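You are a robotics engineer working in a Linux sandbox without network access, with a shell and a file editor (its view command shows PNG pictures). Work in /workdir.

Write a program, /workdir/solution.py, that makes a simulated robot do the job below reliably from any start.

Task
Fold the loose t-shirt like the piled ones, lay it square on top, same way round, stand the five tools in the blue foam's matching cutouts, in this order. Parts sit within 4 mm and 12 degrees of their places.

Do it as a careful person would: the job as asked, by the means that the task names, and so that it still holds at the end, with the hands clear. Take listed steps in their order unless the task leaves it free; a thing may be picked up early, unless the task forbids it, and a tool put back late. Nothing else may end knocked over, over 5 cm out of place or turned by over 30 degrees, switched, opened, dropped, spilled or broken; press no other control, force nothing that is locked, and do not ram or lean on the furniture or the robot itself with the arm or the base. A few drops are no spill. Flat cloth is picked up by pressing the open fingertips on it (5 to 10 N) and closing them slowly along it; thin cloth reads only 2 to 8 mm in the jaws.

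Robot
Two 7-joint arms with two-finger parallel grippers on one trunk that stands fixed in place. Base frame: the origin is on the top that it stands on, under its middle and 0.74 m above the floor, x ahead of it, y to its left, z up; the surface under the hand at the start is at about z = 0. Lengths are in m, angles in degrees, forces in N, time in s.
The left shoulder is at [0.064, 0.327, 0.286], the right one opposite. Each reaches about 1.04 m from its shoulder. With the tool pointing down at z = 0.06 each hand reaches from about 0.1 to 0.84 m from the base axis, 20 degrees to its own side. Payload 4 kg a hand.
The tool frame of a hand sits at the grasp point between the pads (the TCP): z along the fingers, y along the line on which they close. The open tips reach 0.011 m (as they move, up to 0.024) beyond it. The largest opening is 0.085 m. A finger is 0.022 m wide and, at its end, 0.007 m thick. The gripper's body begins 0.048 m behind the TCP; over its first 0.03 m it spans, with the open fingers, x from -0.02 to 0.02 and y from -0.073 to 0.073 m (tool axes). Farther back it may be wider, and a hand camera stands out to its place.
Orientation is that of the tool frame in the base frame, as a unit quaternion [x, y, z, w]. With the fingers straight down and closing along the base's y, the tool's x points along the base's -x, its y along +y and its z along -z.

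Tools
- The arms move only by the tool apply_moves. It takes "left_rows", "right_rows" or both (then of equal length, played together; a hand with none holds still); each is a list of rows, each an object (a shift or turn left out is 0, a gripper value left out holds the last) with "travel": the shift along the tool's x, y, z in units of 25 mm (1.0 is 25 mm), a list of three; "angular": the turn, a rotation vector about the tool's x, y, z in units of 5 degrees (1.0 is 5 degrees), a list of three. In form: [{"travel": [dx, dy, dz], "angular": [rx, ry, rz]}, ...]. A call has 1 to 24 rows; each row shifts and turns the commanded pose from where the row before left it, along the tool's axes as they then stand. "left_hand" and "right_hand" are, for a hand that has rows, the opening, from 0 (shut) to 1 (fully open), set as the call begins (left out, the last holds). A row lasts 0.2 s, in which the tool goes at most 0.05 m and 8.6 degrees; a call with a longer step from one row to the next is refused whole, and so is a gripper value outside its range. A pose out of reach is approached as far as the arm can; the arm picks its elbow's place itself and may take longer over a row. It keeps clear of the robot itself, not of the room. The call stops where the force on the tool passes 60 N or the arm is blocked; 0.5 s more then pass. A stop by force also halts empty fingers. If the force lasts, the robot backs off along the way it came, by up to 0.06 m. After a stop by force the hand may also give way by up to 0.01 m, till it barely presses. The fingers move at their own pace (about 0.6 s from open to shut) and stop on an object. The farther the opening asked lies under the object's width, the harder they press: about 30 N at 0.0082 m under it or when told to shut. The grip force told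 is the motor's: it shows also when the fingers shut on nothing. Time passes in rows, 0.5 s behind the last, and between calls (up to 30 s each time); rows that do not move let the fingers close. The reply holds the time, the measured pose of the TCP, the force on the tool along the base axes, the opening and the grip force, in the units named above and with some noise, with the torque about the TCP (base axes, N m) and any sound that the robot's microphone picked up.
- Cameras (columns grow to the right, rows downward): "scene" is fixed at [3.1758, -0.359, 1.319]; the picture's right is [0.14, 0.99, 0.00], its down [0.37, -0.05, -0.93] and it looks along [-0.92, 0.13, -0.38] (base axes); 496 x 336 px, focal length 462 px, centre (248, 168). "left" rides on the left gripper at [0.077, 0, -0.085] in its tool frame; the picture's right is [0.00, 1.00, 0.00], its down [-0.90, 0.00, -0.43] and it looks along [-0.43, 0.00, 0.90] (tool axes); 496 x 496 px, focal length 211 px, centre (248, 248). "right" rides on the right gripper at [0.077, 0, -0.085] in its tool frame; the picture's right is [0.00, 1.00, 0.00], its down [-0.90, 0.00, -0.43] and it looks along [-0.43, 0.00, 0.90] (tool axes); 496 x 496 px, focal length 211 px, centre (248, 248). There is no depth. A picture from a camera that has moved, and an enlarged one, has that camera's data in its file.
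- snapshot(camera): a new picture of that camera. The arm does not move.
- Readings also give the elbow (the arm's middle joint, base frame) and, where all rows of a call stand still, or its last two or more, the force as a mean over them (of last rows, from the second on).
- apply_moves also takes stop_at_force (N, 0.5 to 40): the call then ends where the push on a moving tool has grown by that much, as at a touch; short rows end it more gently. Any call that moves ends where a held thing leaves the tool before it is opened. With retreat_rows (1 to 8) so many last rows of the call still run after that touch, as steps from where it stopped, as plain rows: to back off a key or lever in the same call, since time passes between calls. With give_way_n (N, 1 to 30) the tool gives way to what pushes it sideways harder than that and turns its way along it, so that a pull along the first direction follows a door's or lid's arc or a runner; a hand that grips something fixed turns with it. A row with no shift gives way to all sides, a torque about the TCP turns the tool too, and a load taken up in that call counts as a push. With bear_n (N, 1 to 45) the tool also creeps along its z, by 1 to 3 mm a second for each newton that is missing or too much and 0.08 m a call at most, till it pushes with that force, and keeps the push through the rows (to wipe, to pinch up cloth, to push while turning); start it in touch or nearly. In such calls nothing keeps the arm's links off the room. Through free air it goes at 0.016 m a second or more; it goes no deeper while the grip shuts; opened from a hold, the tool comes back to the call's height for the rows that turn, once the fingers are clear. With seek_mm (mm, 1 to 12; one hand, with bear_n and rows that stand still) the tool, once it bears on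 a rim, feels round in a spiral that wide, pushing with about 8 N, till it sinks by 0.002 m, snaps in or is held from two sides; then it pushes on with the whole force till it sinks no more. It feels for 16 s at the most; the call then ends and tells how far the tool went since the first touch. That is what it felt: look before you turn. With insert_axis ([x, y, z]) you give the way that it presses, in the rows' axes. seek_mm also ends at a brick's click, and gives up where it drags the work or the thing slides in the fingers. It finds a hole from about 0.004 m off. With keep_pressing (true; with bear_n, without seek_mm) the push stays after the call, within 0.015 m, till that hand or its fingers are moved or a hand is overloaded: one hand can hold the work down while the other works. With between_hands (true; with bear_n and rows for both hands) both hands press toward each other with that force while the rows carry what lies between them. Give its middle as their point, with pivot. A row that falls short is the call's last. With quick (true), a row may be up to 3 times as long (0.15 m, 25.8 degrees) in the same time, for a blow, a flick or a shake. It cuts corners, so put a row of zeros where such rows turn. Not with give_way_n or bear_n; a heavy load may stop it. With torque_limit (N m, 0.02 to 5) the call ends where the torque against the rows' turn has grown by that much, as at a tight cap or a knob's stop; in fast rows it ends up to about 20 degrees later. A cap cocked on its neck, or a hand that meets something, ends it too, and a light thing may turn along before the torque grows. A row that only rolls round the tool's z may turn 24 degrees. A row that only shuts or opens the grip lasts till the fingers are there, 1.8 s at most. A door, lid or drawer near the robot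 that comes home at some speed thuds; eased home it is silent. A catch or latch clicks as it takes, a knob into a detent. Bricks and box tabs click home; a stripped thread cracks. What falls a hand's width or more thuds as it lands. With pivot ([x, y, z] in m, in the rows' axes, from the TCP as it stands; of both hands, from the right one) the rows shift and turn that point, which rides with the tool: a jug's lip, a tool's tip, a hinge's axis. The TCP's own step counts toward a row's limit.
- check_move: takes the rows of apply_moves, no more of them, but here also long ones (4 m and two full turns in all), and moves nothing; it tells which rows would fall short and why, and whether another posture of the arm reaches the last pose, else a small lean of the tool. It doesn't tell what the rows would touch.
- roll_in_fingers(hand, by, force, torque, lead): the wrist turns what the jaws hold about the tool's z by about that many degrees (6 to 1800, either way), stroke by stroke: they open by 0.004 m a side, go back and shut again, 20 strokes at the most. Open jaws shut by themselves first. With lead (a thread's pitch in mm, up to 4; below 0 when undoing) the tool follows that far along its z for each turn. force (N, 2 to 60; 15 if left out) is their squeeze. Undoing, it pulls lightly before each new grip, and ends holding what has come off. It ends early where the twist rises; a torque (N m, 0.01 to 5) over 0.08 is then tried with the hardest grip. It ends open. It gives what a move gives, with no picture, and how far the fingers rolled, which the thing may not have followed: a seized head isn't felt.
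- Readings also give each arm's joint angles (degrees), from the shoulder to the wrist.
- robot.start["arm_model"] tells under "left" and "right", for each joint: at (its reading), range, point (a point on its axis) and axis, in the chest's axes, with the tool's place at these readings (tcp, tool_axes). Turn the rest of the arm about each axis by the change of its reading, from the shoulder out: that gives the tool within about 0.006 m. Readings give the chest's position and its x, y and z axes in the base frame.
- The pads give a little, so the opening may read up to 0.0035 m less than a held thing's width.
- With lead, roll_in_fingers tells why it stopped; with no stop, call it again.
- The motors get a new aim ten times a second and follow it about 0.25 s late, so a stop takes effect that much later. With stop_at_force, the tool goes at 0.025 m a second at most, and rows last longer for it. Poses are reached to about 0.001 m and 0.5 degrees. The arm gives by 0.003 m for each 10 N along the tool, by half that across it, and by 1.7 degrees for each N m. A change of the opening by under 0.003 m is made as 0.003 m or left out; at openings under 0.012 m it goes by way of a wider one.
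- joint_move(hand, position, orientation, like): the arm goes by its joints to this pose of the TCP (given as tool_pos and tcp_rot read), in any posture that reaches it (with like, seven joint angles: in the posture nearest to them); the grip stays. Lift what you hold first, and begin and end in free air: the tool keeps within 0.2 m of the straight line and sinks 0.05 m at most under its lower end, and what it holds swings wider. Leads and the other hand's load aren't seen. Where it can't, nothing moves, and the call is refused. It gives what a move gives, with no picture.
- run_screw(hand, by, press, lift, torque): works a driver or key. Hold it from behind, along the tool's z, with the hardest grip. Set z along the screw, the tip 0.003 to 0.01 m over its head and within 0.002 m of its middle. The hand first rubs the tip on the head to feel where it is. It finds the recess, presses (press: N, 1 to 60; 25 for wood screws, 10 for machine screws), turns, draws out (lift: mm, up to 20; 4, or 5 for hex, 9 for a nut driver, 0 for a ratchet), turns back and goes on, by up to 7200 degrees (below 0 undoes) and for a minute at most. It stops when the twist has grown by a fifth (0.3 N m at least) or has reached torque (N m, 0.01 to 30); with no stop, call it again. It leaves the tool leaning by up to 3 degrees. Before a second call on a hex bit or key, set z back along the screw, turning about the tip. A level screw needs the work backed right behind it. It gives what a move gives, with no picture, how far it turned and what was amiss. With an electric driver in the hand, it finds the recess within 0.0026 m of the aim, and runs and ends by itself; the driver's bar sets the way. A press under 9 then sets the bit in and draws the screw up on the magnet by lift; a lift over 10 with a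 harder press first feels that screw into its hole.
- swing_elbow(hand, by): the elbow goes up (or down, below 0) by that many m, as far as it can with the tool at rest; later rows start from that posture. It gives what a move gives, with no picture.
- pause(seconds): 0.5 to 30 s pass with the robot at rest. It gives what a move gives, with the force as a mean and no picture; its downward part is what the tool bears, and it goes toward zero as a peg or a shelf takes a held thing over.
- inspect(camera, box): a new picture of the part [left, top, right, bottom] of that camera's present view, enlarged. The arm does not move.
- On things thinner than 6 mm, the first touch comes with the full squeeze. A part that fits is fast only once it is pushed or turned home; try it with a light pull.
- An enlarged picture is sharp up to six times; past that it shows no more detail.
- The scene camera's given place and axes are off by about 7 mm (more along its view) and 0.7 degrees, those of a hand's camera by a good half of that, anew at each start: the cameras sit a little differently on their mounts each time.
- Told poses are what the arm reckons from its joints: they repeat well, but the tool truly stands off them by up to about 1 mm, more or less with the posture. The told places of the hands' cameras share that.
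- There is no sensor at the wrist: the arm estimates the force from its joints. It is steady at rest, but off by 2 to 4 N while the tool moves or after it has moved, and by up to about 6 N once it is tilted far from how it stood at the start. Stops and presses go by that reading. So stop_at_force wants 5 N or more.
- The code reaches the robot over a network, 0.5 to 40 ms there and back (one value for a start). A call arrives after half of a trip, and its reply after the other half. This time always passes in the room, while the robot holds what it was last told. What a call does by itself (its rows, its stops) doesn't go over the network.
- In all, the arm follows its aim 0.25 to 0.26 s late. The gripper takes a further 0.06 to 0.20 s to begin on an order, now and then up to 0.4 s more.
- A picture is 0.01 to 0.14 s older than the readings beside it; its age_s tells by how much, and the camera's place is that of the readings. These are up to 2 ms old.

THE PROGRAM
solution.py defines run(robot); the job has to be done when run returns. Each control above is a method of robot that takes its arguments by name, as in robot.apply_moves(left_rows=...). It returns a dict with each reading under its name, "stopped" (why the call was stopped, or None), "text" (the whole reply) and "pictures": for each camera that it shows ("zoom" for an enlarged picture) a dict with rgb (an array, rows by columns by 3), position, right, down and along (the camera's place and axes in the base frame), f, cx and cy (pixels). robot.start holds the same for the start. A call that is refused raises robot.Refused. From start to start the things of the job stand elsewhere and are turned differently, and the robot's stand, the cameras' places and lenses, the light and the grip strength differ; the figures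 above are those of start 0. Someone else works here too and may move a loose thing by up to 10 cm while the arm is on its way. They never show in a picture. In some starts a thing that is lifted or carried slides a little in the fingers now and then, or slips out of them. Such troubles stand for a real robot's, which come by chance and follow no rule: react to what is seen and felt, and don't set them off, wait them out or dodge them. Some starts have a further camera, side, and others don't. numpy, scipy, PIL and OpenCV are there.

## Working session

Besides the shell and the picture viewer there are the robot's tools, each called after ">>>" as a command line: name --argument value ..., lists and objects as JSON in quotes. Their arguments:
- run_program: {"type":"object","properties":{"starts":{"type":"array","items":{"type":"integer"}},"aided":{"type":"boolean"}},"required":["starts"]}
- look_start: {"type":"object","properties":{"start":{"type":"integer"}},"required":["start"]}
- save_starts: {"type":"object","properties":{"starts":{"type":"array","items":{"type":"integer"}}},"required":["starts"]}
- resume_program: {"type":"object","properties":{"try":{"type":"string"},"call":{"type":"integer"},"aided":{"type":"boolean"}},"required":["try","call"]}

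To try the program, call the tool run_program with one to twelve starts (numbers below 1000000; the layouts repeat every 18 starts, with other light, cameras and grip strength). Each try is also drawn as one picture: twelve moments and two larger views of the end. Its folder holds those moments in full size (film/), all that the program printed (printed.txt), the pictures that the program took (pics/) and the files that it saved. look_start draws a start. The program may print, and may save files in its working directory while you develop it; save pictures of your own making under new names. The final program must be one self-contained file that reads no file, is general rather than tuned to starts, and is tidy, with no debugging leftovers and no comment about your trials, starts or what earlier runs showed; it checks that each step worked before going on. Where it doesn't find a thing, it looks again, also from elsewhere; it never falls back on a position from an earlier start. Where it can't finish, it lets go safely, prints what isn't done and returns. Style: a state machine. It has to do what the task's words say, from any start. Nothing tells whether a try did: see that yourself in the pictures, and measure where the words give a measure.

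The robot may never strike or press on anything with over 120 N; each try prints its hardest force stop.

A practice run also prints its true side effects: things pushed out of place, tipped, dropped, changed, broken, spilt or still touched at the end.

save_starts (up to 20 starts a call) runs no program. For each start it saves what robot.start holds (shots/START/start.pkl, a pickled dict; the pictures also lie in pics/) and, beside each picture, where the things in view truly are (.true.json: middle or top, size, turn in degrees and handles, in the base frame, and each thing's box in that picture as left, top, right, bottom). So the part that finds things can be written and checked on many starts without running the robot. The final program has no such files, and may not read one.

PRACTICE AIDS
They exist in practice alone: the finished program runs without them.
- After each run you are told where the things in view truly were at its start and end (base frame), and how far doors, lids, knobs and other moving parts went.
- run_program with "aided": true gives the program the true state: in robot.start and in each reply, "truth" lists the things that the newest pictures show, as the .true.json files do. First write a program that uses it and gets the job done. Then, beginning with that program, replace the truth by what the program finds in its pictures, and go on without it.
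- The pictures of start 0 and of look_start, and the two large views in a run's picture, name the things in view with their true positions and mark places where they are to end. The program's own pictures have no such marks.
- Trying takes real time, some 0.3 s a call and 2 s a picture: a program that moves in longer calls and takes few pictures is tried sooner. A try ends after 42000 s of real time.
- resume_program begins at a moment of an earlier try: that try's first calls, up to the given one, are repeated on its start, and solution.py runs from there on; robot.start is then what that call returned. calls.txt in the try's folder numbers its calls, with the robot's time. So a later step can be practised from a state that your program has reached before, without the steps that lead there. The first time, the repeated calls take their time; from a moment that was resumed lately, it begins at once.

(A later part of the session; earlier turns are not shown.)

```bash
cd /workdir; ls runs/014_start0 | head -20; cut -c1-260 runs/014_start0/log.txt | head -150
```

```text
calls.txt
film
film.png
log.txt
pics
printed.txt
solution.py
v003l.json
v003l.png
v006r.json
v006r.png
v009l.json
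v009l.png
v011l.json
v011l.png
v012l.json
v012l.png
v013l.json
v013l.png
v015l.json
START 0
STATE calibrate call 0
[1] joint t=7.6 real=17  | l [0.4201 0.5599 0.2805] f20 g85.3 F[0.2, -0.9, -1.1] gf0.1 q[-32  17   1  87   0  76  13] 
[2] apply t=8.4 real=19  | l [0.4201 0.5596 0.2792] f20 g85.3 F[0.4, -1.2, -0.9] gf0.1 q[-32  17   1  87   0  76  13] 
[4] joint t=15.4 real=36  | r [ 0.3801 -0.4198  0.2797] f0 g85.3 F[-0.6, 1.3, -0.3] gf0.0 q[-11   4   6 103   0  73  16] 
[5] apply t=16.1 real=38  | r [ 0.3802 -0.4198  0.2798] f0 g85.3 F[-0.7, 1.4, -1.2] gf0.2 q[-11   4   6 103   0  73  16] 
[7] joint t=20.1 real=49  | l [0.4119 0.0315 0.2   ] f-40 g85.3 F[0.9, 0.7, -1.1] gf0.2 q[40 25  0 90  0 65  0] 
[8] apply t=20.9 real=51  | l [0.4118 0.0328 0.2   ] f-40 g85.3 F[0.5, 0.4, -0.7] gf0.0 q[40 25  0 90  0 65  0] 
[10] apply t=23.1 real=57  | l [ 0.2872 -0.0627  0.201 ] f-60 g85.3 F[0.1, -0.6, -1.2] gf0.0 q[54 24 -8 92  4 64 -3] 
   foam [ 0.3104 -0.1095  0.    ] 89.4 {'tape': array([ 0.2792, -0.0643]), 'level': array([ 0.3556, -0.0749]), 'jar': array([ 0.2762, -0.1638]), 'padlock': array([ 0.3547, -0.1696]), 'penlight': array([ 0.3184, -0.1215])} ([0.31, -0.105, 0.011], 90.0)
[14] apply t=26.4 real=65  | l [ 0.3535 -0.085   0.1491] f-150 g85.3 F[0.5, -0.7, -0.7] gf0.0 q[ 38  37 -28  84  18  63  81] 
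[17] apply t=29.6 real=73  | l [ 0.3107 -0.1094  0.2199] f-60 g85.3 F[-0.1, -0.3, -1.9] gf0.1 q[56 30 -7 79  4 72 -3] 
[20] apply t=33.5 real=82  | l [ 0.2671 -0.1341  0.1493] f30 g85.3 F[0.8, -0.7, -0.3] gf0.0 q[ 75  34  15  86  -9  61 -88] 
[23] apply t=36.7 real=92  | l [ 0.2749 -0.0488  0.1306] f-61 g85.3 F[-0.3, -1.1, -0.9] gf0.1 q[ 54  28  -9 101   5  52  -5] 
   mount left [-0.0014  0.003   0.0013 -0.0983  0.3244 -0.1753]
[26] apply t=38.3 real=97  | l [ 0.2753 -0.0489  0.1493] f-60 g85.3 F[0.4, -1.4, -0.4] gf0.1 q[ 54  26  -9 100   5  54  -5] 
[27] joint t=42.8 real=106  | l [0.4202 0.5601 0.2796] f20 g85.3 F[0.4, -0.6, -0.3] gf0.0 q[-32  17   0  87   0  76  13] 
[28] apply t=43.5 real=108  | l [0.4204 0.5598 0.2797] f20 g85.3 F[0.4, -0.6, -0.4] gf0.0 q[-32  17   0  87   0  76  13] 
[29] apply t=46.2 real=114  | r [ 0.2754 -0.1426  0.2008] f41 g85.3 F[-2.1, 1.0, -0.5] gf0.1 q[ 18   4 -24 120   2  57  -2] 
   foam [ 0.3038 -0.1026  0.    ] -90.0 {'tape': array([ 0.2718, -0.0572]), 'level': array([ 0.3494, -0.0672]), 'jar': array([ 0.2696, -0.1583]), 'padlock': array([ 0.3494, -0.1634]), 'penlight': array([ 0.3123, -0.1147])} ([0.31, -0.105, 0.011], 90.0)
[33] apply t=50.5 real=126  | r [ 0.2681 -0.0658  0.1499] f-47 g85.3 F[-0.9, 0.2, -1.9] gf0.0 q[  36   16  -18  117    6   49 -105] 
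[36] apply t=53.6 real=134  | r [ 0.3033 -0.1033  0.2194] f43 g85.3 F[-2.0, 0.5, -0.4] gf0.1 q[ 16  10 -32 110   6  62  -7] 
[39] joint t=59.8 real=150  | r [ 0.3376 -0.139   0.1498] f133 g85.3 F[-2.4, 0.1, -0.7] gf0.0 q[ 33  14  -2 118   0  48  99] 
[40] apply t=60.5 real=153  | r [ 0.338  -0.1394  0.1511] f133 g85.3 F[-2.3, -0.1, 0.0] gf0.1 q[ 33  14  -1 118   1  48  97] 
[43] apply t=63.5 real=160  | r [ 0.2525 -0.1506  0.1298] f43 g85.3 F[-0.4, 1.5, -0.8] gf0.1 q[ 50   8   8 132  -2  41   2] 
   mount right [ 0.0039 -0.001   0.0028  0.4596  0.1251  0.0996]
STATE survey call 45
[46] apply t=65.3 real=166  | r [ 0.2672 -0.1367  0.1998] f43 g85.3 F[-0.9, -0.3, -0.9] gf0.3 q[ 50   2   8 121  -1  56   1] 
   foam [ 0.3089 -0.1047  0.    ] -90.0 {'tape': array([ 0.2771, -0.0599]), 'level': array([ 0.3539, -0.0699]), 'jar': array([ 0.2749, -0.1597]), 'padlock': array([ 0.3537, -0.1649]), 'penlight': array([ 0.317 , -0.1167])} ([0.31, -0.105, 0.011], 90.0)
[50] apply t=67.8 real=175  | r [ 0.4212 -0.2399  0.2495] f0 g85.3 F[-2.5, 0.7, -0.9] gf0.1 q[ 37  12  28 101  -6  69  -7] 
   spot tape v052 (array([ 0.3693, -0.2787,  0.017 ]), 'q', np.float64(0.8), 'stands') ('err', array([-2.7,  0.3,  0. ]), np.float64(1.1), 'tilt', 0)
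   spot jar v052 (array([ 0.5113, -0.2105,  0.0285]), 'q', np.float64(0.95), 'stands') ('err', array([-0.7,  0.5, -0.5]), np.float64(77.0), 'tilt', 0)
[53] apply t=70.7 real=183  | r [ 0.4203 -0.0006  0.2485] f-0 g85.3 F[-3.0, 2.2, 1.3] gf0.1 q[ 56  26  21  80  -9  76 -34] 
   spot level v055 (array([0.5322, 0.0009, 0.017 ]), 'q', np.float64(0.89), 'stands') ('err', array([-0.8,  0.9,  0. ]), np.float64(-0.4), 'tilt', 0)
[56] apply t=74.1 real=192  | r [ 0.3803 -0.4171  0.2805] f-0 g85.3 F[-0.1, 1.6, 0.3] gf0.1 q[ 19   4  38 104  -2  73  18] 
[57] apply t=75.2 real=195  | l [0.4296 0.5598 0.2494] f0 g85.3 F[-0.2, -0.3, -0.2] gf0.0 q[-34  19  -3  89   1  72  30] 
   spot penlight v059 (array([0.5676, 0.4495, 0.036 ]), 'q', np.float64(0.73), 'stands') ('err', array([-0.4, -3.5,  0. ]), np.float64(61.4), 'tilt', 0)
   spot padlock v059 (array([0.5231, 0.5708, 0.038 ]), 'q', np.float64(0.76), 'stands') ('err', array([ 0.1, -1.2,  0. ]), np.float64(-0.9), 'tilt', 0)
[60] apply t=78.3 real=203  | l [0.2506 0.7293 0.3392] f0 g85.3 F[0.7, -1.2, -0.6] gf0.1 q[-60  18   6  75  -2  88  66] 
   pile v061 [0.2735 0.7248 0.    ] 3.9 0.372 0.286 [([0.273, 0.726, 0.029], 94.0), ([0.269, 0.729, 0.009], 92.0)]
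[62] apply t=81.6 real=211  | l [0.4389 0.4322 0.3002] f0 g85.3 F[-0.4, -0.5, 0.0] gf0.0 q[-23  12 -10  90   2  78  13] 
[63] joint t=86.5 real=222  | r [0.4406 0.0898 0.2996] f0 g85.3 F[-0.4, 1.0, -0.1] gf0.1 q[ 48  37   2  51  -1  92 -47] 
[64] apply t=87.2 real=223  | r [0.4399 0.0899 0.3011] f0 g85.3 F[-1.2, 2.0, -0.3] gf0.1 q[ 48  37   2  51  -1  92 -47] 
   SHIRT v066 {'centre': [0.321, 0.264, 0.014], 'corners': [[0.201, 0.527, 0.009], [0.205, 0.045, 0.006], [0.555, 0.094, 0.021], [0.534, 0.462, 0.002]], 'top_z': 0.057, 'own_corners': [[0.545, 0.089, 0.002], [0.534, 0.462, 0.002], [0.201, 0.527, 0.009], [0.228
STATE park_tools call 66
[67] apply t=88.8 real=229  | l [0.4206 0.5606 0.2799] f20 g85.3 F[0.8, -1.2, -0.1] gf0.1 q[-36  17  -4  86   1  77  12] 
[68] apply t=92.0 real=236  | r [ 0.3501 -0.2867  0.1387] f28 g85.3 F[-2.0, -0.2, -0.7] gf0.0 q[ 11  10   3 126  -1  43  21] 
   spot tape v070 (array([ 0.3707, -0.2787,  0.017 ]), 'q', np.float64(0.8), 'stands') ('err', array([-1.3,  0.3,  0. ]), np.float64(-0.4), 'tilt', 0)
[71] apply t=94.1 real=243  | r [ 0.3704 -0.2791  0.0463] f26 g64.0 F[-2.0, 0.6, -1.3] gf0.1 q[ 10  26   2 129  -3  25  21] 
[72] apply t=96.0 real=247 {'stop_at_force': 8} | r [ 0.3707 -0.2789  0.0158] f27 g64.0 F[-0.5, -0.1, 0.7] gf0.0 q[ 11  31   2 131  -3  19  20] 
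[73] apply t=97.6 real=252  | r [ 0.3709 -0.279   0.0162] f27 g50.0 F[-1.6, 0.4, 0.6] gf29.7 q[ 11  31   2 131  -3  19  20] 
[74] apply t=100.2 real=260  | r [ 0.5313 -0.3599  0.0342] f0 g50.0 F[-1.9, 0.8, -1.3] gf29.7 q[  2  40   9 100  -9  40  12] 
[75] apply t=100.9 real=263  | r [ 0.5297 -0.3592  0.0342] f-0 g50.0 F[-1.3, 1.1, -1.7] gf29.6 q[  2  40   9 101  -9  40  11] 
[76] apply t=103.0 real=270 {'stop_at_force': 6} | r [ 0.5292 -0.3608  0.0165] f0 g50.0 F[-3.2, 0.3, -0.4] gf30.4 q[  2  42   8 101  -9  38  12] stopped in row 7 (right hand): the force on the tool changed by as much as was asked; the commanded pose now lies o
   touch 0.0005
[77] apply t=103.9 real=273  | r [ 0.5293 -0.3608  0.0164] f0 g64.3 F[-2.7, 0.7, -0.7] gf0.1 q[  2  42   8 101  -9  38  12] 
[78] apply t=106.0 real=278  | r [ 0.5294 -0.3609  0.1493] f0 g64.3 F[-1.5, 1.5, 0.4] gf0.2 q[ 3 29 10 94 -6 57  9] 
[79] apply t=107.2 real=280  | r [ 0.5088 -0.3602  0.1402] f0 g85.3 F[-1.5, 0.4, -0.1] gf0.0 q[ 3 28 10 99 -6 54 10] 
   spot tape v081 (array([ 0.5288, -0.3605,  0.017 ]), 'q', np.float64(0.82), 'stands') ('err', array([-1.2,  0.5,  0. ]), np.float64(-0.0), 'tilt', 0)
[82] apply t=110.3 real=289  | r [ 0.4933 -0.2169  0.1414] f14 g85.3 F[-3.6, 0.3, 0.9] gf0.0 q[18 28  5 98 -3 54  3] 
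   spot jar v084 (array([ 0.5112, -0.2105,  0.0285]), 'q', np.float64(0.91), 'stands') ('err', array([-0.8,  0.5, -0.5]), np.float64(81.7), 'tilt', 0)
[85] apply t=112.1 real=295  | r [ 0.5117 -0.21    0.0693] f15 g58.4 F[-2.1, 1.0, -0.2] gf0.0 q[ 17  36   4 100  -3  44   3] 
[86] apply t=114.4 real=301 {'stop_at_force': 8} | r [ 0.5105 -0.2099  0.0283] f15 g58.4 F[-2.5, 0.9, 0.1] gf0.1 q[ 17  40   3 101  -4  39   4] 
[87] apply t=116.0 real=305  | r [ 0.5104 -0.2099  0.0284] f15 g43.6 F[-2.4, 1.0, 0.1] gf30.6 q[ 17  40   3 101  -4  39   4] 
[88] apply t=118.6 real=313  | r [ 0.4195 -0.3599  0.0455] f0 g43.6 F[-1.5, 0.8, -0.9] gf29.7 q[  0  29   6 122  -6  29  10] 
[89] apply t=119.5 real=316  | r [ 0.4209 -0.36    0.0466] f0 g43.6 F[-2.6, 0.5, 0.4] gf29.8 q[ -1  29   6 121  -6  30  11] 
[90] apply t=121.5 real=321 {'stop_at_force': 6} | r [ 0.4199 -0.3599  0.0283] f-0 g43.6 F[0.1, 2.2, 0.1] gf30.0 q[ -1  32   5 122  -7  26  11] stopped in row 7 (right hand): the force on the tool changed by as much as was asked; the commanded pose now lies on
   touch 0.0003
[91] apply t=122.4 real=323  | r [ 0.4199 -0.3599  0.0282] f-0 g58.0 F[0.3, 2.1, -0.3] gf0.1 q[ -1  32   5 122  -7  26  11] 
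[92] apply t=123.7 real=326  | r [ 0.4188 -0.3598  0.1505] f-0 g58.0 F[-2.6, 0.1, 0.8] gf0.0 q[  1  17   8 114  -3  49   7] 
[93] apply t=125.0 real=328  | r [ 0.4012 -0.3584  0.1396] f-4 g84.8 F[-2.1, 1.5, 1.9] gf0.0 q[  2  16   8 118  -4  47   4] 
   spot jar v095 (array([ 0.4202, -0.3599,  0.0285]), 'q', np.float64(0.9), 'stands') ('err', array([-0.8,  0.1, -0.5]), np.float64(-88.9), 'tilt', 0)
[96] apply t=128.0 real=337  | r [ 0.5241 -0.0172  0.1382] f63 g85.3 F[-1.5, 1.7, 0.0] gf0.1 q[ 28  42 -12  74   9  66  23] 
   spot level v098 (array([0.5321, 0.0005, 0.017 ]), 'q', np.float64(0.87), 'stands') ('err', array([-0.9,  0.5,  0. ]), np.float64(-0.4), 'tilt', 0)
[99] apply t=129.9 real=344  | r [0.5329 0.0007 0.0473] f64 g32.4 F[-0.3, 2.9, 1.6] gf0.1 q[ 29  50 -11  75  10  56  22] 
[100] apply t=131.7 real=348 {'stop_at_force': 8} | r [ 0.5323 -0.0005  0.0187] f64 g32.4 F[-1.5, 2.5, -0.2] gf0.1 q[ 29  52 -10  77  10  52  22] 
[101] apply t=132.8 real=351  | r [ 0.5322 -0.0005  0.019 ] f64 g18.0 F[-0.9, 1.8, -0.7] gf29.5 q[ 29  52 -10  77  10  52  22] 
[102] apply t=137.9 real=365  | r [ 0.3185 -0.3588  0.0456] f-0 g18.0 F[-2.1, 0.3, -1.0] gf29.4 q[ -4  22   3 139  -3  20   9] 
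[103] apply t=138.6 real=367  | r [ 0.3194 -0.3599  0.0377] f0 g18.0 F[-2.6, 2.1, -0.1] gf29.8 q[ -5  24   2 139  -3  17  10] 
[104] apply t=140.6 real=372 {'stop_at_force': 6} | r [ 0.3211 -0.3601  0.0189] f0 g18.0 F[-0.7, 0.8, 0.2] gf29.1 q[ -7  27   1 140  -4  12  11] stopped in row 7 (right hand): the force on the tool changed by as much as was asked; the commanded pose now lies o
   touch -0.0001
[105] apply t=141.7 real=375  | r [ 0.321  -0.3601  0.0189] f0 g32.0 F[-0.9, 0.8, 0.2] gf0.0 q[ -7  27   1 140  -4  12  11] 
[106] apply t=143.2 real=378  | r [ 0.3204 -0.3603  0.1502] f0 g32.0 F[-1.5, 1.1, -1.6] gf0.0 q[ -4   5   3 130   0  45   7] 
[107] apply t=144.4 real=380  | r [ 0.3012 -0.3601  0.1396] f-0 g85.3 F[-3.0, 2.0, -0.9] gf0.0 q[ -4   4   3 133   0  43   8] 
   spot level v109 (array([ 0.3208, -0.3596,  0.017 ]), 'q', np.float64(0.87), 'stands') ('err', array([-1.2,  0.4,  0. ]), np.float64(-0.2), 'tilt', 0)
[110] apply t=146.7 real=388  | r [ 0.3804 -0.4196  0.2804] f0 g85.3 F[-0.5, 1.7, -0.9] gf0.0 q[ -9   4   8 103  -1  73  17] 
[111] apply t=150.0 real=394  | l [0.5093 0.5846 0.1406] f-48 g85.3 F[-0.2, 0.2, 0.5] gf0.0 q[-40  37 -17  84  12  61  69] 
   spot padlock v113 (array([0.5225, 0.5713, 0.038 ]), 'q', np.float64(0.78), 'stands') ('err', array([-0.5, -0.7,  0. ]), np.float64(-0.7), 'tilt', 0)
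[114] apply t=151.9 real=400  | l [0.5244 0.5681 0.0893] f-48 g36.4 F[0.5, -0.6, -1.8] gf0.0 q[-52  42 -24  90   1  48  80] 
[115] apply t=155.2 real=408 {'stop_at_force': 8} | l [0.5247 0.5695 0.022 ] f-48 g36.4 F[-0.8, 0.0, 0.4] gf0.2 q[-51  48 -23  92   3  40  81] 
[116] apply t=156.6 real=411  | l [0.5247 0.5696 0.0221] f-48 g22.0 F[-0.9, -0.1, 0.6] gf30.0 q[-51  48 -23  93   3  40  81] 
[117] apply t=160.9 real=425  | l [0.5554 0.9427 0.0399] f51 g22.0 F[-0.7, -0.7, -1.8] gf29.7 q[-48  69  12  34 -13  62   5] 
[118] apply t=161.7 real=428  | l [0.5567 0.9425 0.041 ] f51 g22.0 F[-0.3, -1.6, -1.5] gf29.7 q[-48  69  12  34 -13  62   5] 
[119] apply t=163.9 real=435 {'stop_at_force': 6} | l [0.5576 0.9425 0.0221] f51 g22.0 F[0.0, -0.3, 1.0] gf30.1 q[-48  71  12  35 -13  60   4] stopped in row 7 (left hand): the force on the tool changed by as much as was asked; the commanded pose now lies on t
   touch -0.0003
[120] apply t=164.8 real=437  | l [0.5576 0.9425 0.0219] f51 g36.0 F[0.0, 0.1, 0.7] gf0.0 q[-48  71  12  35 -13  60   4] 
[121] apply t=166.2 real=440  | l [0.5481 0.9305 0.1502] f51 g36.0 F[1.1, -0.8, -0.5] gf0.1 q[-48  60  13  35 -12  69   4] 
[122] apply t=167.5 real=442  | l [0.5429 0.9246 0.1397] f51 g85.3 F[0.6, -0.7, -0.8] gf0.0 q[-48  61  13  34 -12  71   4] 
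   spot padlock v124 (array([0.5554, 0.9392, 0.038 ]), 'q', np.float64(0.76), 'stands') ('err', array([ 0.4, -1.8,  0. ]), np.float64(-1.1), 'tilt', 0)
[125] joint t=171.1 real=451  | l [0.5478 0.4444 0.1502] f13 g85.3 F[-0.3, 0.6, -0.5] gf0.1 q[-13  33   0  87   0  60   0] 
[126] apply t=171.8 real=454  | l [0.5484 0.4452 0.14  ] f13 g85.3 F[0.6, -0.9, 0.8] gf0.0 q[-13  34   0  88   0  59   0] 
   spot penlight v128 (array([0.5661, 0.4515, 0.036 ]), 'q', np.float64(0.73), 'stands') ('err', array([-1.9, -1.5,  0. ]), np.float64(54.2), 'tilt', 0)
[129] apply t=173.5 real=459  | l [0.5679 0.4519 0.0849] f14 g45.2 F[0.2, -0.5, -1.4] gf0.0 q[-14  36   0  95   0  42   1] 
[130] apply t=176.0 real=464 {'stop_at_force': 8} | l [0.5672 0.452  0.0382] f14 g45.2 F[0.5, -1.5, 0.2] gf0.0 q[-14  41   0  97  -1  36   1] 
[131] apply t=177.1 real=467  | l [0.5672 0.4521 0.0384] f14 g23.6 F[0.5, -1.4, 0.1] gf30.2 q[-14  41   0  97  -1  36   1] 
[132] apply t=182.7 real=483  | l [0.5421 0.8424 0.0691] f43 g23.6 F[0.4, -0.8, -1.3] gf30.1 q[-44  60   7  47  -7  67   7] 
[133] apply t=183.8 real=487  | l [0.5558 0.8719 0.1248] f48 g23.6 F[-0.1, -0.8, -1.7] gf29.5 q[-46  66   8  24  -8  84   2] 
[134] apply t=184.9 real=490  | l [0.5564 0.8708 0.0575] f48 g23.6 F[0.0, -0.1, -1.2] gf29.8 q[-46  67   8  33  -8  73   3] 
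[135] apply t=187.1 real=496 {'stop_at_force': 6} | l [0.5561 0.8711 0.0386] f48 g23.6 F[0.2, -0.1, 0.1] gf29.8 q[-46  68   8  34  -8  71   3] stopped in row 7 (left hand): the force on the tool changed by as much as was asked; the commanded pose now lies on t
   touch -0.0004
[136] apply t=188.2 real=499  | l [0.5561 0.8711 0.0385] f47 g38.4 F[0.3, -0.5, 0.2] gf0.0 q[-46  68   8  34  -8  71   3] 
[137] apply t=189.5 real=502  | l [0.552  0.8659 0.1496] f48 g38.4 F[0.4, -0.1, -1.9] gf0.0 q[-45  60   8  34  -7  78   2] 
[138] apply t=190.8 real=504  | l [0.5417 0.8555 0.1402] f47 g85.3 F[0.3, -0.4, 0.0] gf0.0 q[-45  60   8  35  -7  79   3] 
   spot penlight v140 (array([0.5555, 0.8707, 0.036 ]), 'q', np.float64(0.6), 'stands') ('err', array([-0.5, -1.3,  0. ]), np.float64(32.3), 'tilt', 0)
STATE clear_foam call 140
[141] apply t=194.0 real=513  | l [0.4212 0.5605 0.2809] f20 g85.3 F[0.2, -0.1, -0.8] gf0.0 q[-32  17   1  87  -1  76  13] 
[142] apply t=196.1 real=518  | r [ 0.2707 -0.1384  0.1999] f42 g85.3 F[-1.7, 1.8, -0.7] gf0.2 q[ 21   4 -22 120   2  57  -2] 
   foam [ 0.3089 -0.1045  0.    ] -90.0 {'tape': array([ 0.2771, -0.0597]), 'level': array([ 0.354 , -0.0695]), 'jar': array([ 0.2748, -0.1595]), 'padlock': array([ 0.3537, -0.1647]), 'penlight': array([ 0.317 , -0.1166])} ([0.31, -0.105, 0.011], 90.0)
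[146] apply t=197.4 real=524  | r [ 0.2724 -0.138   0.1998] f42 g85.3 F[-0.8, 1.5, -0.2] gf0.0 q[ 21   4 -22 120   2  57  -2] 
   foam [ 0.3085 -0.1045  0.    ] -90.0 {'tape': array([ 0.2769, -0.0597]), 'level': array([ 0.3536, -0.0697]), 'jar': array([ 0.2745, -0.1595]), 'padlock': array([ 0.3533, -0.1649]), 'penlight': array([ 0.3166, -0.1166])} ([0.31, -0.105, 0.011], 90.0)
[150] apply t=200.3 real=533  | r [ 0.413  -0.0999  0.1404] f-0 g85.3 F[-1.9, 1.9, 0.3] gf0.1 q[ 25  25 -11 104   6  52 -38] 
[151] apply t=201.4 real=535  | r [ 0.4113 -0.1011  0.0398] f0 g85.3 F[-2.8, 0.2, 1.5] gf0.0 q[ 27  35  -8 110   8  36 -40] 
[152] apply t=203.9 real=540 {'stop_at_force': 9} | r [ 0.412  -0.1012 -0.0102] f0 g85.3 F[-3.3, 1.4, 1.5] gf0.0 q[ 28  42  -7 111   9  28 -41] 
[153] apply t=207.3 real=547  | r [ 0.2137 -0.1113  0.1398] f0 g85.3 F[-3.0, -0.5, 0.6] gf0.0 q[ 52   7  -3 130   1  43 -56] 
   PUSH [ 0.308 -0.105  1.571 -4.659  0.003  0.194] expected [ 0.1151 -0.1149  0.    ] 90.0
[154] apply t=210.1 real=552  | r [ 0.1199 -0.097   0.1998] f76 g85.3 F[-2.5, -0.6, -0.6] gf0.1 q[ 58  -3 -16 126  -1  56   2] 
   foam [ 0.116  -0.1083  0.    ] 89.8 {'tape': array([ 0.0843, -0.0631]), 'level': array([ 0.161 , -0.0733]), 'jar': array([ 0.0821, -0.1633]), 'padlock': array([ 0.1607, -0.1685]), 'penlight': array([ 0.1241, -0.1203])} ([0.118, -0.109, 0.011], 90.0)
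STATE spread call 157
STATE halve call 157
STATE fetch_pile call 157
STATE lay_on_pile call 157
STATE check_fold call 157
STATE return_pile call 157
STATE return_foam call 157
[158] apply t=211.3 real=557  | r [ 0.1187 -0.097   0.1999] f75 g85.3 F[-2.0, -0.9, -1.5] gf0.0 q[ 59  -3 -16 126  -1  57   2] 
   foam [ 0.1161 -0.1081  0.    ] -90.0 {'tape': array([ 0.0845, -0.0631]), 'level': array([ 0.1611, -0.0733]), 'jar': array([ 0.0822, -0.1632]), 'padlock': array([ 0.1609, -0.1683]), 'penlight': array([ 0.1243, -0.1202])} ([0.118, -0.109, 0.011], 90.0)
[162] apply t=214.9 real=567  | r [ 0.0126 -0.1107  0.1391] f0 g85.3 F[-1.6, 2.4, -0.1] gf0.1 q[  71    4  -32  135    3   42 -106] 
[163] apply t=216.0 real=569  | r [ 0.0123 -0.1091  0.0445] f-0 g85.3 F[-2.0, 1.0, 1.2] gf0.2 q[  83   26  -24  137   20   28 -124] 
   TEXT ["right hand out of reach, approached as far as the arm can: row 3 (row 3: the arm would meet the robot's body; short by 0.004 m and 0.0 degrees)"]
[164] apply t=216.8 real=571 {'stop_at_force': 9} | r [ 0.0124 -0.1092  0.0446] f-0 g85.3 F[-1.8, 0.9, 1.2] gf0.0 q[  83   26  -24  137   21   28 -125] 
   TEXT ["right hand out of reach, approached as far as the arm can: row 1 (row 1: the arm would meet the robot's body; short by 0.005 m and 0.0 degrees)"]
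SETBACK return_foam a hand fell short of its way
[165] apply t=217.5 real=572  | r [ 0.0123 -0.109   0.0447] f-0 g85.3 F[-1.8, 1.0, 1.1] gf0.0 q[  83   26  -24  137   21   28 -125] 
[166] apply t=218.6 real=574  | r [ 0.012  -0.1087  0.1506] f-0 g85.3 F[-2.3, 0.5, 0.7] gf0.1 q[  68    2  -34  134    2   45 -104] 
STATE return_foam call 166
[167] joint t=224.5 real=586  | r [ 0.1189 -0.0975  0.1998] f75 g85.3 F[-2.2, -0.6, 0.1] gf0.1 q[ 70  -3  -5 126   0  57   0] 
[168] apply t=225.2 real=588  | r [ 0.1189 -0.0975  0.1998] f76 g85.3 F[-0.6, 1.1, -0.1] gf0.2 q[ 70  -3  -5 126  -1  57   2] 
   foam [ 0.116  -0.1081  0.    ] -90.0 {'tape': array([ 0.0844, -0.0633]), 'level': array([ 0.1611, -0.0733]), 'jar': array([ 0.0821, -0.1633]), 'padlock': array([ 0.1608, -0.1685]), 'penlight': array([ 0.1242, -0.1203])} ([0.118, -0.109, 0.011], 90.0)
[172] apply t=228.9 real=598  | r [ 0.0123 -0.1098  0.1397] f-0 g85.3 F[-2.4, 1.1, -1.0] gf0.1 q[  81    3  -22  135    2   42 -104] 
[173] apply t=230.1 real=601  | r [ 0.0119 -0.1097  0.0443] f0 g85.3 F[-1.0, 1.8, -0.4] gf0.0 q[  92   24  -13  138   11   26 -114] 
```

```bash
cd /workdir; grep -n "STATE park_tools" runs/014_start3/log.txt | head -3; awk '/STATE park_tools/{c++} c>=1 && c<=2' runs/014_start3/log.txt | cut -c1-230 | tail -90 | head -75
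```

```text
55:STATE park_tools call 87
91:STATE park_tools call 124
140:STATE park_tools call 191
STATE park_tools call 87
[88] apply t=116.4 real=293  | l [0.4215 0.5581 0.2802] f20 g85.1 F[1.6, 0.1, 1.4] gf0.1 q[-40  17 -11  87   3  76  10] 
[89] apply t=119.9 real=301  | r [ 0.4876 -0.2307  0.1389] f-79 g85.1 F[0.7, 1.4, -0.1] gf0.1 q[ 26  27  19 101 -11  53 -81] 
   spot level v091 (array([ 0.4918, -0.2508,  0.017 ]), 'q', np.float64(0.85), 'stands') ('err', array([0.8, 0.2, 0. ]), np.float64(-0.3), 'tilt', 0)
[92] apply t=122.1 real=308  | r [ 0.4924 -0.2507  0.0475] f-78 g31.7 F[0.0, -0.4, -0.7] gf0.1 q[ 22  36  16 106 -14  39 -75] 
[93] apply t=123.8 real=312 {'stop_at_force': 8} | r [ 0.4917 -0.2504  0.0181] f-78 g31.7 F[0.6, -0.2, -1.8] gf0.0 q[ 20  39  14 108 -16  35 -74] 
[94] apply t=125.7 real=319  | r [ 0.4919 -0.2514  0.0192] f-78 g18.0 F[0.9, 0.1, 0.6] gf35.0 q[ 20  39  14 108 -16  35 -74] 
[95] apply t=128.9 real=329  | r [ 0.5296 -0.3594  0.0358] f-0 g18.0 F[0.1, 0.8, -1.8] gf34.6 q[ -8  40  -7 100   7  40  -2] 
[96] apply t=129.6 real=331  | r [ 0.5303 -0.3608  0.0377] f-0 g18.0 F[-1.1, 0.7, -1.3] gf35.0 q[ -8  40  -7 100   7  40  -2] 
[97] apply t=131.6 real=337 {'stop_at_force': 6} | r [ 0.5297 -0.3591  0.0191] f0 g18.0 F[0.4, -0.8, -1.2] gf35.0 q[ -8  42  -6 100   7  38  -2] stopped in row 7 (right hand): the force on the tool changed by as much as was asked;
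   touch 0.0001
[98] apply t=132.7 real=340  | r [ 0.5298 -0.3591  0.019 ] f0 g31.9 F[0.4, -1.0, -1.1] gf0.1 q[ -8  42  -6 100   7  38  -2] 
[99] apply t=134.2 real=343  | r [ 0.5295 -0.36    0.1504] f0 g31.9 F[1.2, 0.8, -0.4] gf0.1 q[-9 30 -8 93  5 57  0] 
[100] apply t=135.4 real=346  | r [ 0.5092 -0.3588  0.1398] f0 g85.1 F[0.0, -0.4, -0.7] gf0.0 q[-9 28 -8 98  5 54  0] 
   spot level v102 (array([ 0.5303, -0.3592,  0.017 ]), 'q', np.float64(0.86), 'stands') ('err', array([ 0.3, -0.2,  0. ]), np.float64(0.6), 'tilt', 0)
[103] apply t=138.3 real=354  | r [ 0.4266 -0.1496  0.1405] f37 g85.1 F[-0.3, 0.6, -0.9] gf0.1 q[ 12  25 -20 106  10  51   1] 
   spot tape v105 (array([ 0.4419, -0.1388,  0.017 ]), 'q', np.float64(0.85), 'stands') ('err', array([0.9, 0.2, 0. ]), np.float64(-0.1), 'tilt', 0)
[106] apply t=140.2 real=360  | r [ 0.4419 -0.1386  0.0469] f36 g64.0 F[-0.4, -0.5, -1.3] gf0.0 q[ 16  36 -16 108  14  38  -4] 
[107] apply t=142.2 real=364 {'stop_at_force': 8} | r [ 0.4423 -0.139   0.016 ] f36 g64.0 F[-0.7, -0.2, 0.0] gf0.0 q[ 17  39 -14 110  16  33  -5] 
[108] apply t=144.5 real=369  | r [ 0.4423 -0.139   0.016 ] f36 g49.9 F[-0.7, -0.3, 0.2] gf35.4 q[ 17  39 -14 110  16  33  -5] 
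[109] apply t=147.9 real=378  | r [ 0.4183 -0.3589  0.0454] f-0 g49.9 F[0.2, 0.0, -2.4] gf34.5 q[-11  30  -8 121   9  29  -4] 
[110] apply t=148.6 real=381  | r [ 0.42   -0.3605  0.034 ] f0 g49.9 F[0.8, -0.2, -1.5] gf34.8 q[-11  31  -8 121   9  28  -4] 
[111] apply t=150.7 real=386 {'stop_at_force': 6} | r [ 0.4205 -0.3602  0.0159] f0 g49.9 F[-0.9, 0.7, 0.3] gf34.9 q[-10  34  -7 122  10  24  -4] stopped in row 7 (right hand): the force on the tool changed by as much as was asked;
   touch -0.0001
[112] apply t=151.8 real=389  | r [ 0.4205 -0.3602  0.0159] f0 g64.5 F[-0.8, 0.3, -0.4] gf0.1 q[-10  34  -7 122  10  24  -4] 
[113] apply t=153.3 real=392  | r [ 0.4207 -0.3593  0.1499] f0 g64.5 F[-0.5, -1.0, -0.6] gf0.1 q[-14  18 -12 113   4  50   0] 
[114] apply t=154.5 real=394  | r [ 0.4007 -0.3602  0.1409] f0 g85.1 F[1.7, 0.1, -1.6] gf0.1 q[-14  16 -11 117   5  47   0] 
   spot tape v116 (array([ 0.4209, -0.3603,  0.017 ]), 'q', np.float64(0.84), 'stands') ('err', array([ 0.9, -0.3,  0. ]), np.float64(0.2), 'tilt', 0)
[117] apply t=158.4 real=405  | r [ 0.4902 -0.0163  0.1403] f36 g85.1 F[-0.9, -0.5, -0.2] gf0.1 q[ 24  39 -21  80  14  63 -11] 
   spot jar v119 (array([ 0.5055, -0.0036,  0.0285]), 'q', np.float64(0.92), 'stands') ('err', array([ 0.5, -0.6, -0.5]), np.float64(-53.6), 'tilt', 0)
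[120] apply t=160.2 real=411  | r [ 0.5046 -0.003   0.0694] f37 g58.3 F[-0.4, -1.4, -0.8] gf0.0 q[ 26  46 -19  80  16  56 -12] 
[121] apply t=163.2 real=417 {'stop_at_force': 8} | r [ 0.5056 -0.0028  0.0284] f36 g58.3 F[0.3, -1.2, -0.1] gf0.0 q[ 26  50 -19  82  18  51 -14] 
[122] apply t=164.6 real=420  | r [ 0.5055 -0.0028  0.0281] f36 g0.0 F[0.2, -1.2, -0.1] gf28.4 q[ 26  50 -19  82  18  51 -14] 
SETBACK park_tools the jar is not in the fingers
[123] apply t=166.0 real=423  | r [ 0.5054 -0.0029  0.0281] f36 g7.9 F[0.3, -1.2, -0.2] gf0.1 q[ 26  50 -19  82  18  51 -14] 
[124] apply t=167.9 real=427  | r [ 0.5057 -0.0039  0.149 ] f36 g7.9 F[0.2, -1.2, -2.3] gf0.1 q[ 25  41 -21  75  15  67 -10] 
STATE park_tools call 124
[125] apply t=169.1 real=430  | r [ 0.4893 -0.0151  0.1399] f36 g85.1 F[0.2, -0.1, -0.5] gf0.0 q[ 24  39 -21  81  15  63 -12] 
   spot jar v127 None ('err', None, None, 'tilt', 0)
[128] apply t=170.5 real=434  | r [ 0.4813 -0.0216  0.2505] f36 g85.1 F[-0.1, -1.1, -1.1] gf0.1 q[ 24  33 -22  70  12  80  -9] 
   spot jar v130 (array([ 0.4575, -0.0215,  0.0285]), 'q', np.float64(0.89), 'stands') ('err', array([ 0.5, -0.5, -0.5]), np.float64(-53.6), 'tilt', 0)
[131] apply t=171.8 real=438  | r [ 0.4422 -0.0327  0.1399] f38 g85.1 F[-0.4, 0.0, 0.8] gf0.1 q[ 23  34 -23  91  15  58 -12] 
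   spot jar v133 (array([ 0.4576, -0.0216,  0.0285]), 'q', np.float64(0.92), 'stands') ('err', array([ 0.6, -0.6, -0.5]), np.float64(-49.6), 'tilt', 0)
[134] apply t=173.4 real=443  | r [ 0.4569 -0.0212  0.0697] f38 g58.3 F[0.9, -0.4, -1.5] gf0.1 q[ 25  42 -20  91  17  50 -14] 
[135] apply t=176.5 real=448 {'stop_at_force': 8} | r [ 0.4575 -0.0223  0.0294] f38 g58.3 F[0.0, -1.0, -2.2] gf0.0 q[ 26  45 -19  93  18  45 -15] 
[136] apply t=178.1 real=452  | r [ 0.4576 -0.0223  0.0295] f38 g42.5 F[-0.1, -1.3, -2.0] gf34.7 q[ 26  45 -19  93  18  45 -15] 
[137] apply t=183.0 real=464  | r [ 0.3201 -0.3597  0.045 ] f-0 g42.5 F[0.4, -0.2, -1.6] gf34.3 q[-14  23  -9 138  11  20  -5] 
[138] apply t=183.7 real=466  | r [ 0.32   -0.3596  0.0461] f0 g42.5 F[0.2, 0.4, -2.0] gf34.8 q[-14  22  -9 138  11  20  -5] 
[139] apply t=185.7 real=472 {'stop_at_force': 6} | r [ 0.3203 -0.3605  0.0293] f-0 g42.5 F[0.9, 0.3, -0.9] gf35.3 q[-14  26  -8 139  12  16  -5] stopped in row 7 (right hand): the force on the tool changed by as much as was asked
   touch 0.0013
[140] apply t=186.6 real=474  | r [ 0.3202 -0.3605  0.0293] f0 g56.8 F[0.8, 0.3, -1.4] gf0.0 q[-14  26  -8 139  12  16  -5] 
[141] apply t=188.3 real=477  | r [ 0.32   -0.3603  0.1502] f0 g56.8 F[0.6, -0.2, -1.5] gf0.1 q[-21   6 -15 129   2  45   4] 
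[142] apply t=189.6 real=480  | r [ 0.3002 -0.3583  0.14  ] f-7 g84.7 F[1.0, -1.5, -1.1] gf0.0 q[-21   5 -14 133   2  43  -1] 
   spot jar v144 (array([ 0.3216, -0.361 ,  0.0285]), 'q', np.float64(0.9), 'stands') ('err', array([ 1.6, -0. , -0.5]), np.float64(-17.2), 'tilt', 0)
[145] apply t=191.4 real=485  | r [ 0.3795 -0.4196  0.2803] f-0 g84.7 F[-0.5, -1.0, -0.8] gf0.1 q[-25   5 -10 102   1  73  15] 
[146] apply t=193.1 real=488  | l [0.5115 0.7406 0.1404] f38 g85.1 F[1.0, -0.3, 1.6] gf0.2 q[-44  48  -3  60   2  72   4] 
   spot padlock v148 (array([0.5266, 0.7513, 0.038 ]), 'q', np.float64(0.78), 'stands') ('err', array([0.6, 1.3, 0. ]), np.float64(0.7), 'tilt', 0)
[149] apply t=196.1 real=497  | l [0.5282 0.7542 0.0891] f38 g35.6 F[1.2, -0.4, -0.4] gf0.0 q[-45  43  -3  82   2  39   4] 
[150] apply t=199.4 real=504 {'stop_at_force': 8} | l [0.53   0.7532 0.0225] f38 g35.6 F[1.2, -0.6, 2.0] gf0.1 q[-44  49  -3  85   2  31   4] 
[151] apply t=200.6 real=507  | l [0.5299 0.753  0.0224] f38 g22.0 F[0.6, -1.0, 0.9] gf34.8 q[-45  49  -3  84   2  32   4] 
[152] apply t=203.3 real=515  | l [0.5566 0.9417 0.0411] f51 g22.0 F[1.4, -1.1, -0.3] gf34.6 q[-50  69   2  35  -1  60   0] 
[153] apply t=204.0 real=518  | l [0.5568 0.9427 0.0394] f51 g22.0 F[1.2, -1.2, 1.4] gf35.0 q[-51  70   1  33  -2  62   1] 
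[154] apply t=205.9 real=523 {'stop_at_force': 6} | l [0.5575 0.9432 0.0228] f51 g22.0 F[0.5, -2.1, 4.7] gf34.8 q[-51  71   1  34  -2  60   1] 
   touch 0.0004
[155] apply t=207.3 real=526  | l [0.5574 0.943  0.0226] f51 g36.1 F[1.7, -1.0, -0.5] gf0.1 q[-51  71   1  33  -2  60   1] 
[156] apply t=208.7 real=529  | l [0.5483 0.9316 0.1446] f51 g36.1 F[1.2, 0.1, -0.8] gf0.1 q[-50  60   2  35  -1  68   0] 
[157] apply t=210.0 real=531  | l [0.5428 0.9246 0.1394] f52 g85.1 F[1.7, -0.3, -0.1] gf0.1 q[-51  61   2  34  -2  70   0] 
   spot padlock v159 (array([0.5558, 0.9407, 0.038 ]), 'q', np.float64(0.79), 'stands') ('err', array([0.8, 1.7, 0. ]), np.float64(-0.5), 'tilt', 0)
[160] apply t=213.7 real=539  | l [0.4193 0.5608 0.2799] f20 g85.1 F[3.1, -0.4, 0.3] gf0.1 q[-38  17  -6  87   2  76  11] 
[161] apply t=215.7 real=543  | r [ 0.4206 -0.2485  0.2489] f13 g84.7 F[0.4, -0.7, -1.2] gf0.1 q[ -5  12 -22 100   5  68  -5] 
[164] apply t=217.7 real=548  | r [ 0.426  -0.0188  0.2492] f40 g84.7 F[0.6, 0.1, -0.6] gf0.0 q[ 22  28 -30  80  14  76 -12] 
[167] joint t=220.8 real=556  | r [ 0.3799 -0.4193  0.2801] f0 g84.7 F[-0.4, -1.3, -0.8] gf0.1 q[-17   4  -1 102   0  73  16] 
[168] apply t=221.6 real=557  | r [ 0.3808 -0.4203  0.2802] f0 g84.7 F[0.2, -1.2, -1.1] gf0.0 q[-17   5  -1 102   0  73  16] 
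[169] apply t=223.2 real=561  | l [0.4334 0.5438 0.2493] f30 g85.1 F[1.6, -1.3, 0.7] gf0.1 q[-34  19  -5  90   2  71  -2] 
[172] apply t=225.4 real=566  | l [0.4405 0.7777 0.25  ] f50 g85.1 F[1.2, 0.5, 0.7] gf0.1 q[-49  41   2  53  -1  86   1] 
```

```bash
cd /workdir; cut -c1-260 runs/014_start1/log.txt | head -40; ls runs/014_start1/*.png | head -30; cat dev/sh.py
```

```text
START 1
STATE calibrate call 0
[1] joint t=7.0 real=14  | l [0.4203 0.5596 0.2803] f20 g85.1 F[-0.9, 0.6, -0.9] gf0.2 q[-34  17  -2  87   1  76  12] 
[2] apply t=7.7 real=16  | l [0.4201 0.5597 0.2802] f20 g85.1 F[-0.9, 0.6, -1.1] gf0.0 q[-34  17  -2  87   1  76  12] 
[4] joint t=14.6 real=34  | r [ 0.3797 -0.4199  0.28  ] f0 g85.1 F[-0.2, 0.9, 0.1] gf0.1 q[-12   4   4 103   0  73  16] 
[5] apply t=15.4 real=36  | r [ 0.3798 -0.4198  0.28  ] f0 g85.1 F[-0.4, 0.9, 0.2] gf0.0 q[-12   4   4 102   0  73  16] 
[7] joint t=19.4 real=45  | l [0.4116 0.0323 0.2003] f-40 g85.1 F[1.2, 1.2, -0.1] gf0.0 q[40 25 -1 90  0 65  0] 
[8] apply t=20.1 real=47  | l [0.4117 0.0325 0.2006] f-40 g85.1 F[1.4, 1.2, -0.2] gf0.1 q[39 25 -1 90  0 65  0] 
[10] apply t=21.7 real=52  | l [ 0.2843 -0.0552  0.1978] f-60 g85.1 F[0.3, -0.1, -0.8] gf0.1 q[54 24 -8 93  4 64 -4] 
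   foam [ 0.3104 -0.0998  0.    ] -90.0 {'tape': array([ 0.2782, -0.0546]), 'level': array([ 0.3554, -0.0644]), 'jar': array([ 0.2761, -0.1547]), 'padlock': array([ 0.3552, -0.16  ]), 'penlight': array([ 0.3183, -0.1117])} ([0.31, -0.105, 0.011], 90.0)
[14] apply t=25.7 real=63  | l [ 0.3539 -0.075   0.1503] f-150 g85.1 F[0.5, -0.1, -0.1] gf0.1 q[ 37  36 -28  86  18  62  81] 
[17] apply t=29.5 real=73  | l [ 0.3106 -0.0995  0.2192] f-60 g85.1 F[1.0, 0.6, -0.5] gf0.1 q[55 29 -8 80  4 71 -3] 
[20] apply t=32.5 real=81  | l [ 0.2677 -0.1255  0.1499] f30 g85.1 F[0.2, -0.7, 0.8] gf0.0 q[ 74  33  14  88  -9  61 -88] 
[23] apply t=35.8 real=91  | l [ 0.275  -0.0394  0.1303] f-60 g85.1 F[0.8, -0.2, -0.8] gf0.1 q[ 53  27  -9 103   6  51  -5] 
   mount left [ 0.0012 -0.0058 -0.0028 -0.3877  0.4194 -0.1465]
[26] apply t=37.2 real=96  | l [ 0.275  -0.0389  0.1504] f-60 g85.1 F[-0.2, -0.6, -0.4] gf0.0 q[ 53  25 -10 102   5  54  -5] 
[27] joint t=41.8 real=106  | l [0.4203 0.5603 0.2798] f20 g85.1 F[0.9, -0.2, -0.3] gf0.1 q[-32  17   1  87   0  76  13] 
[28] apply t=42.5 real=107  | l [0.4206 0.5599 0.2798] f20 g85.1 F[0.8, -0.2, -0.4] gf0.0 q[-32  17   1  87   0  76  13] 
[29] apply t=45.2 real=113  | r [ 0.2766 -0.1342  0.1992] f42 g85.1 F[-0.5, 0.7, -0.9] gf0.0 q[ 19   5 -25 119   3  57  -3] 
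   foam [ 0.3104 -0.1018  0.    ] -90.0 {'tape': array([ 0.2776, -0.0558]), 'level': array([ 0.3566, -0.066 ]), 'jar': array([ 0.2755, -0.1585]), 'padlock': array([ 0.3566, -0.1638]), 'penlight': array([ 0.3187, -0.1144])} ([0.31, -0.105, 0.011], 90.0)
[33] apply t=48.7 real=124  | r [ 0.2763 -0.0651  0.1494] f-47 g85.1 F[0.0, 0.0, -0.9] gf0.1 q[  37   16  -17  117    6   48 -104] 
[36] apply t=52.7 real=133  | r [ 0.3095 -0.1017  0.2199] f42 g85.1 F[-0.3, 0.1, 0.2] gf0.1 q[ 16  11 -30 109   6  62  -7] 
[39] joint t=58.9 real=147  | r [ 0.344  -0.1388  0.1501] f132 g85.1 F[-0.7, -1.2, 0.0] gf0.0 q[ 32  15  -1 117   0  48  98] 
[40] apply t=59.6 real=149  | r [ 0.344  -0.1388  0.1502] f132 g85.1 F[-0.7, -1.2, -0.1] gf0.1 q[ 32  15  -1 117   0  48  98] 
[43] apply t=62.6 real=157  | r [ 0.2586 -0.1497  0.1293] f42 g85.1 F[0.2, -1.4, -0.6] gf0.0 q[ 53   9  12 131  -3  40   4] 
SETBACK calibrate too few cutouts seen
[46] apply t=64.1 real=162  | r [ 0.259  -0.1495  0.1294] f43 g85.1 F[-0.1, -1.4, -0.4] gf0.0 q[ 53   9  12 131  -3  41   4] 
[47] apply t=64.8 real=164  | r [ 0.2588 -0.1489  0.1508] f43 g85.1 F[-0.1, -0.2, -0.4] gf0.0 q[ 53   6  12 129  -2  46   3] 
STATE calibrate call 47
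[48] apply t=65.5 real=166  | l [0.4193 0.56   0.2804] f20 g85.1 F[1.3, -0.6, -0.9] gf0.0 q[-32  17   1  87   0  77  12] 
[50] apply t=68.3 real=173  | r [ 0.3809 -0.4189  0.2809] f0 g85.1 F[-0.5, 1.0, -0.3] gf0.1 q[ 20   4  39 103  -3  74  20] 
[52] joint t=73.2 real=184  | l [ 0.2851 -0.0588  0.1992] f-60 g85.1 F[0.8, 0.3, 0.0] gf0.0 q[58 24 -3 93  2 64 -2] 
[53] apply t=73.9 real=186  | l [ 0.2857 -0.0585  0.2004] f-60 g85.1 F[0.5, 0.3, 0.3] gf0.1 q[57 23 -3 93  1 64  0] 
   foam [ 0.3099 -0.1046  0.    ] -89.7 {'tape': array([ 0.2778, -0.0595]), 'level': array([ 0.3548, -0.0689]), 'jar': array([ 0.2761, -0.1598]), 'padlock': array([ 0.3552, -0.1647]), 'penlight': array([ 0.3181, -0.1165])} ([0.31, -0.105, 0.011], 90.0)
[57] apply t=77.5 real=196  | l [ 0.3529 -0.0795  0.1499] f-150 g85.1 F[-0.6, 0.8, 0.1] gf0.1 q[ 40  35 -23  86  14  62  84] 
[60] apply t=80.6 real=204  | l [ 0.3093 -0.1051  0.2191] f-60 g85.1 F[0.0, -1.0, -1.3] gf0.0 q[60 29 -1 80  1 71 -1] 
[63] apply t=83.7 real=213  | l [ 0.2667 -0.129   0.15  ] f30 g85.1 F[0.9, -0.3, 0.7] gf0.1 q[ 78  34  20  87 -13  62 -85] 
[66] apply t=86.7 real=221  | l [ 0.2751 -0.044   0.1302] f-61 g85.1 F[0.7, -0.8, -0.6] gf0.1 q[ 57  27  -4 103   2  51  -2] 
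   mount left [ 0.0015 -0.0054 -0.0015 -0.2174  0.2997 -0.0744]
[69] apply t=88.5 real=228  | l [ 0.2756 -0.0441  0.1502] f-60 g85.1 F[0.2, -0.9, -0.3] gf0.1 q[ 57  25  -4 101   2  54  -2] 
runs/014_start1/film.png
runs/014_start1/v003l.png
runs/014_start1/v006r.png
runs/014_start1/v009l.png
runs/014_start1/v011l.png
runs/014_start1/v012l.png
runs/014_start1/v013l.png
runs/014_start1/v015l.png
runs/014_start1/v016l.png
runs/014_start1/v018l.png
runs/014_start1/v019l.png
runs/014_start1/v021l.png
runs/014_start1/v022l.png
runs/014_start1/v024l.png
runs/014_start1/v025l.png
runs/014_start1/v030r.png
runs/014_start1/v031r.png
runs/014_start1/v032r.png
runs/014_start1/v034r.png
runs/014_start1/v035r.png
runs/014_start1/v037r.png
runs/014_start1/v038r.png
runs/014_start1/v041r.png
runs/014_start1/v042r.png
runs/014_start1/v044r.png
runs/014_start1/v045r.png
runs/014_start1/v049l.png
runs/014_start1/v051r.png
runs/014_start1/v054l.png
runs/014_start1/v055l.png
import sys,cv2,numpy as np,os
sys.path.insert(0,'/workdir/dev')
from vis import *
# usage: sh.py out ncols scale files...
out,n,sc=sys.argv[1],int(sys.argv[2]),float(sys.argv[3]); ims=[]
for f in sys.argv[4:]:
    if not os.path.exists(f): continue
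    im=cv2.imread(f)[...,::-1]; im=cv2.resize(im,None,fx=sc,fy=sc,interpolation=cv2.INTER_AREA if sc<1 else cv2.INTER_CUBIC)
    ims.append(lab(im,f.replace('runs/','').replace('.png','').replace('_start','_')))
W('/workdir/v/'+out+'.png',tile(ims,n))
```

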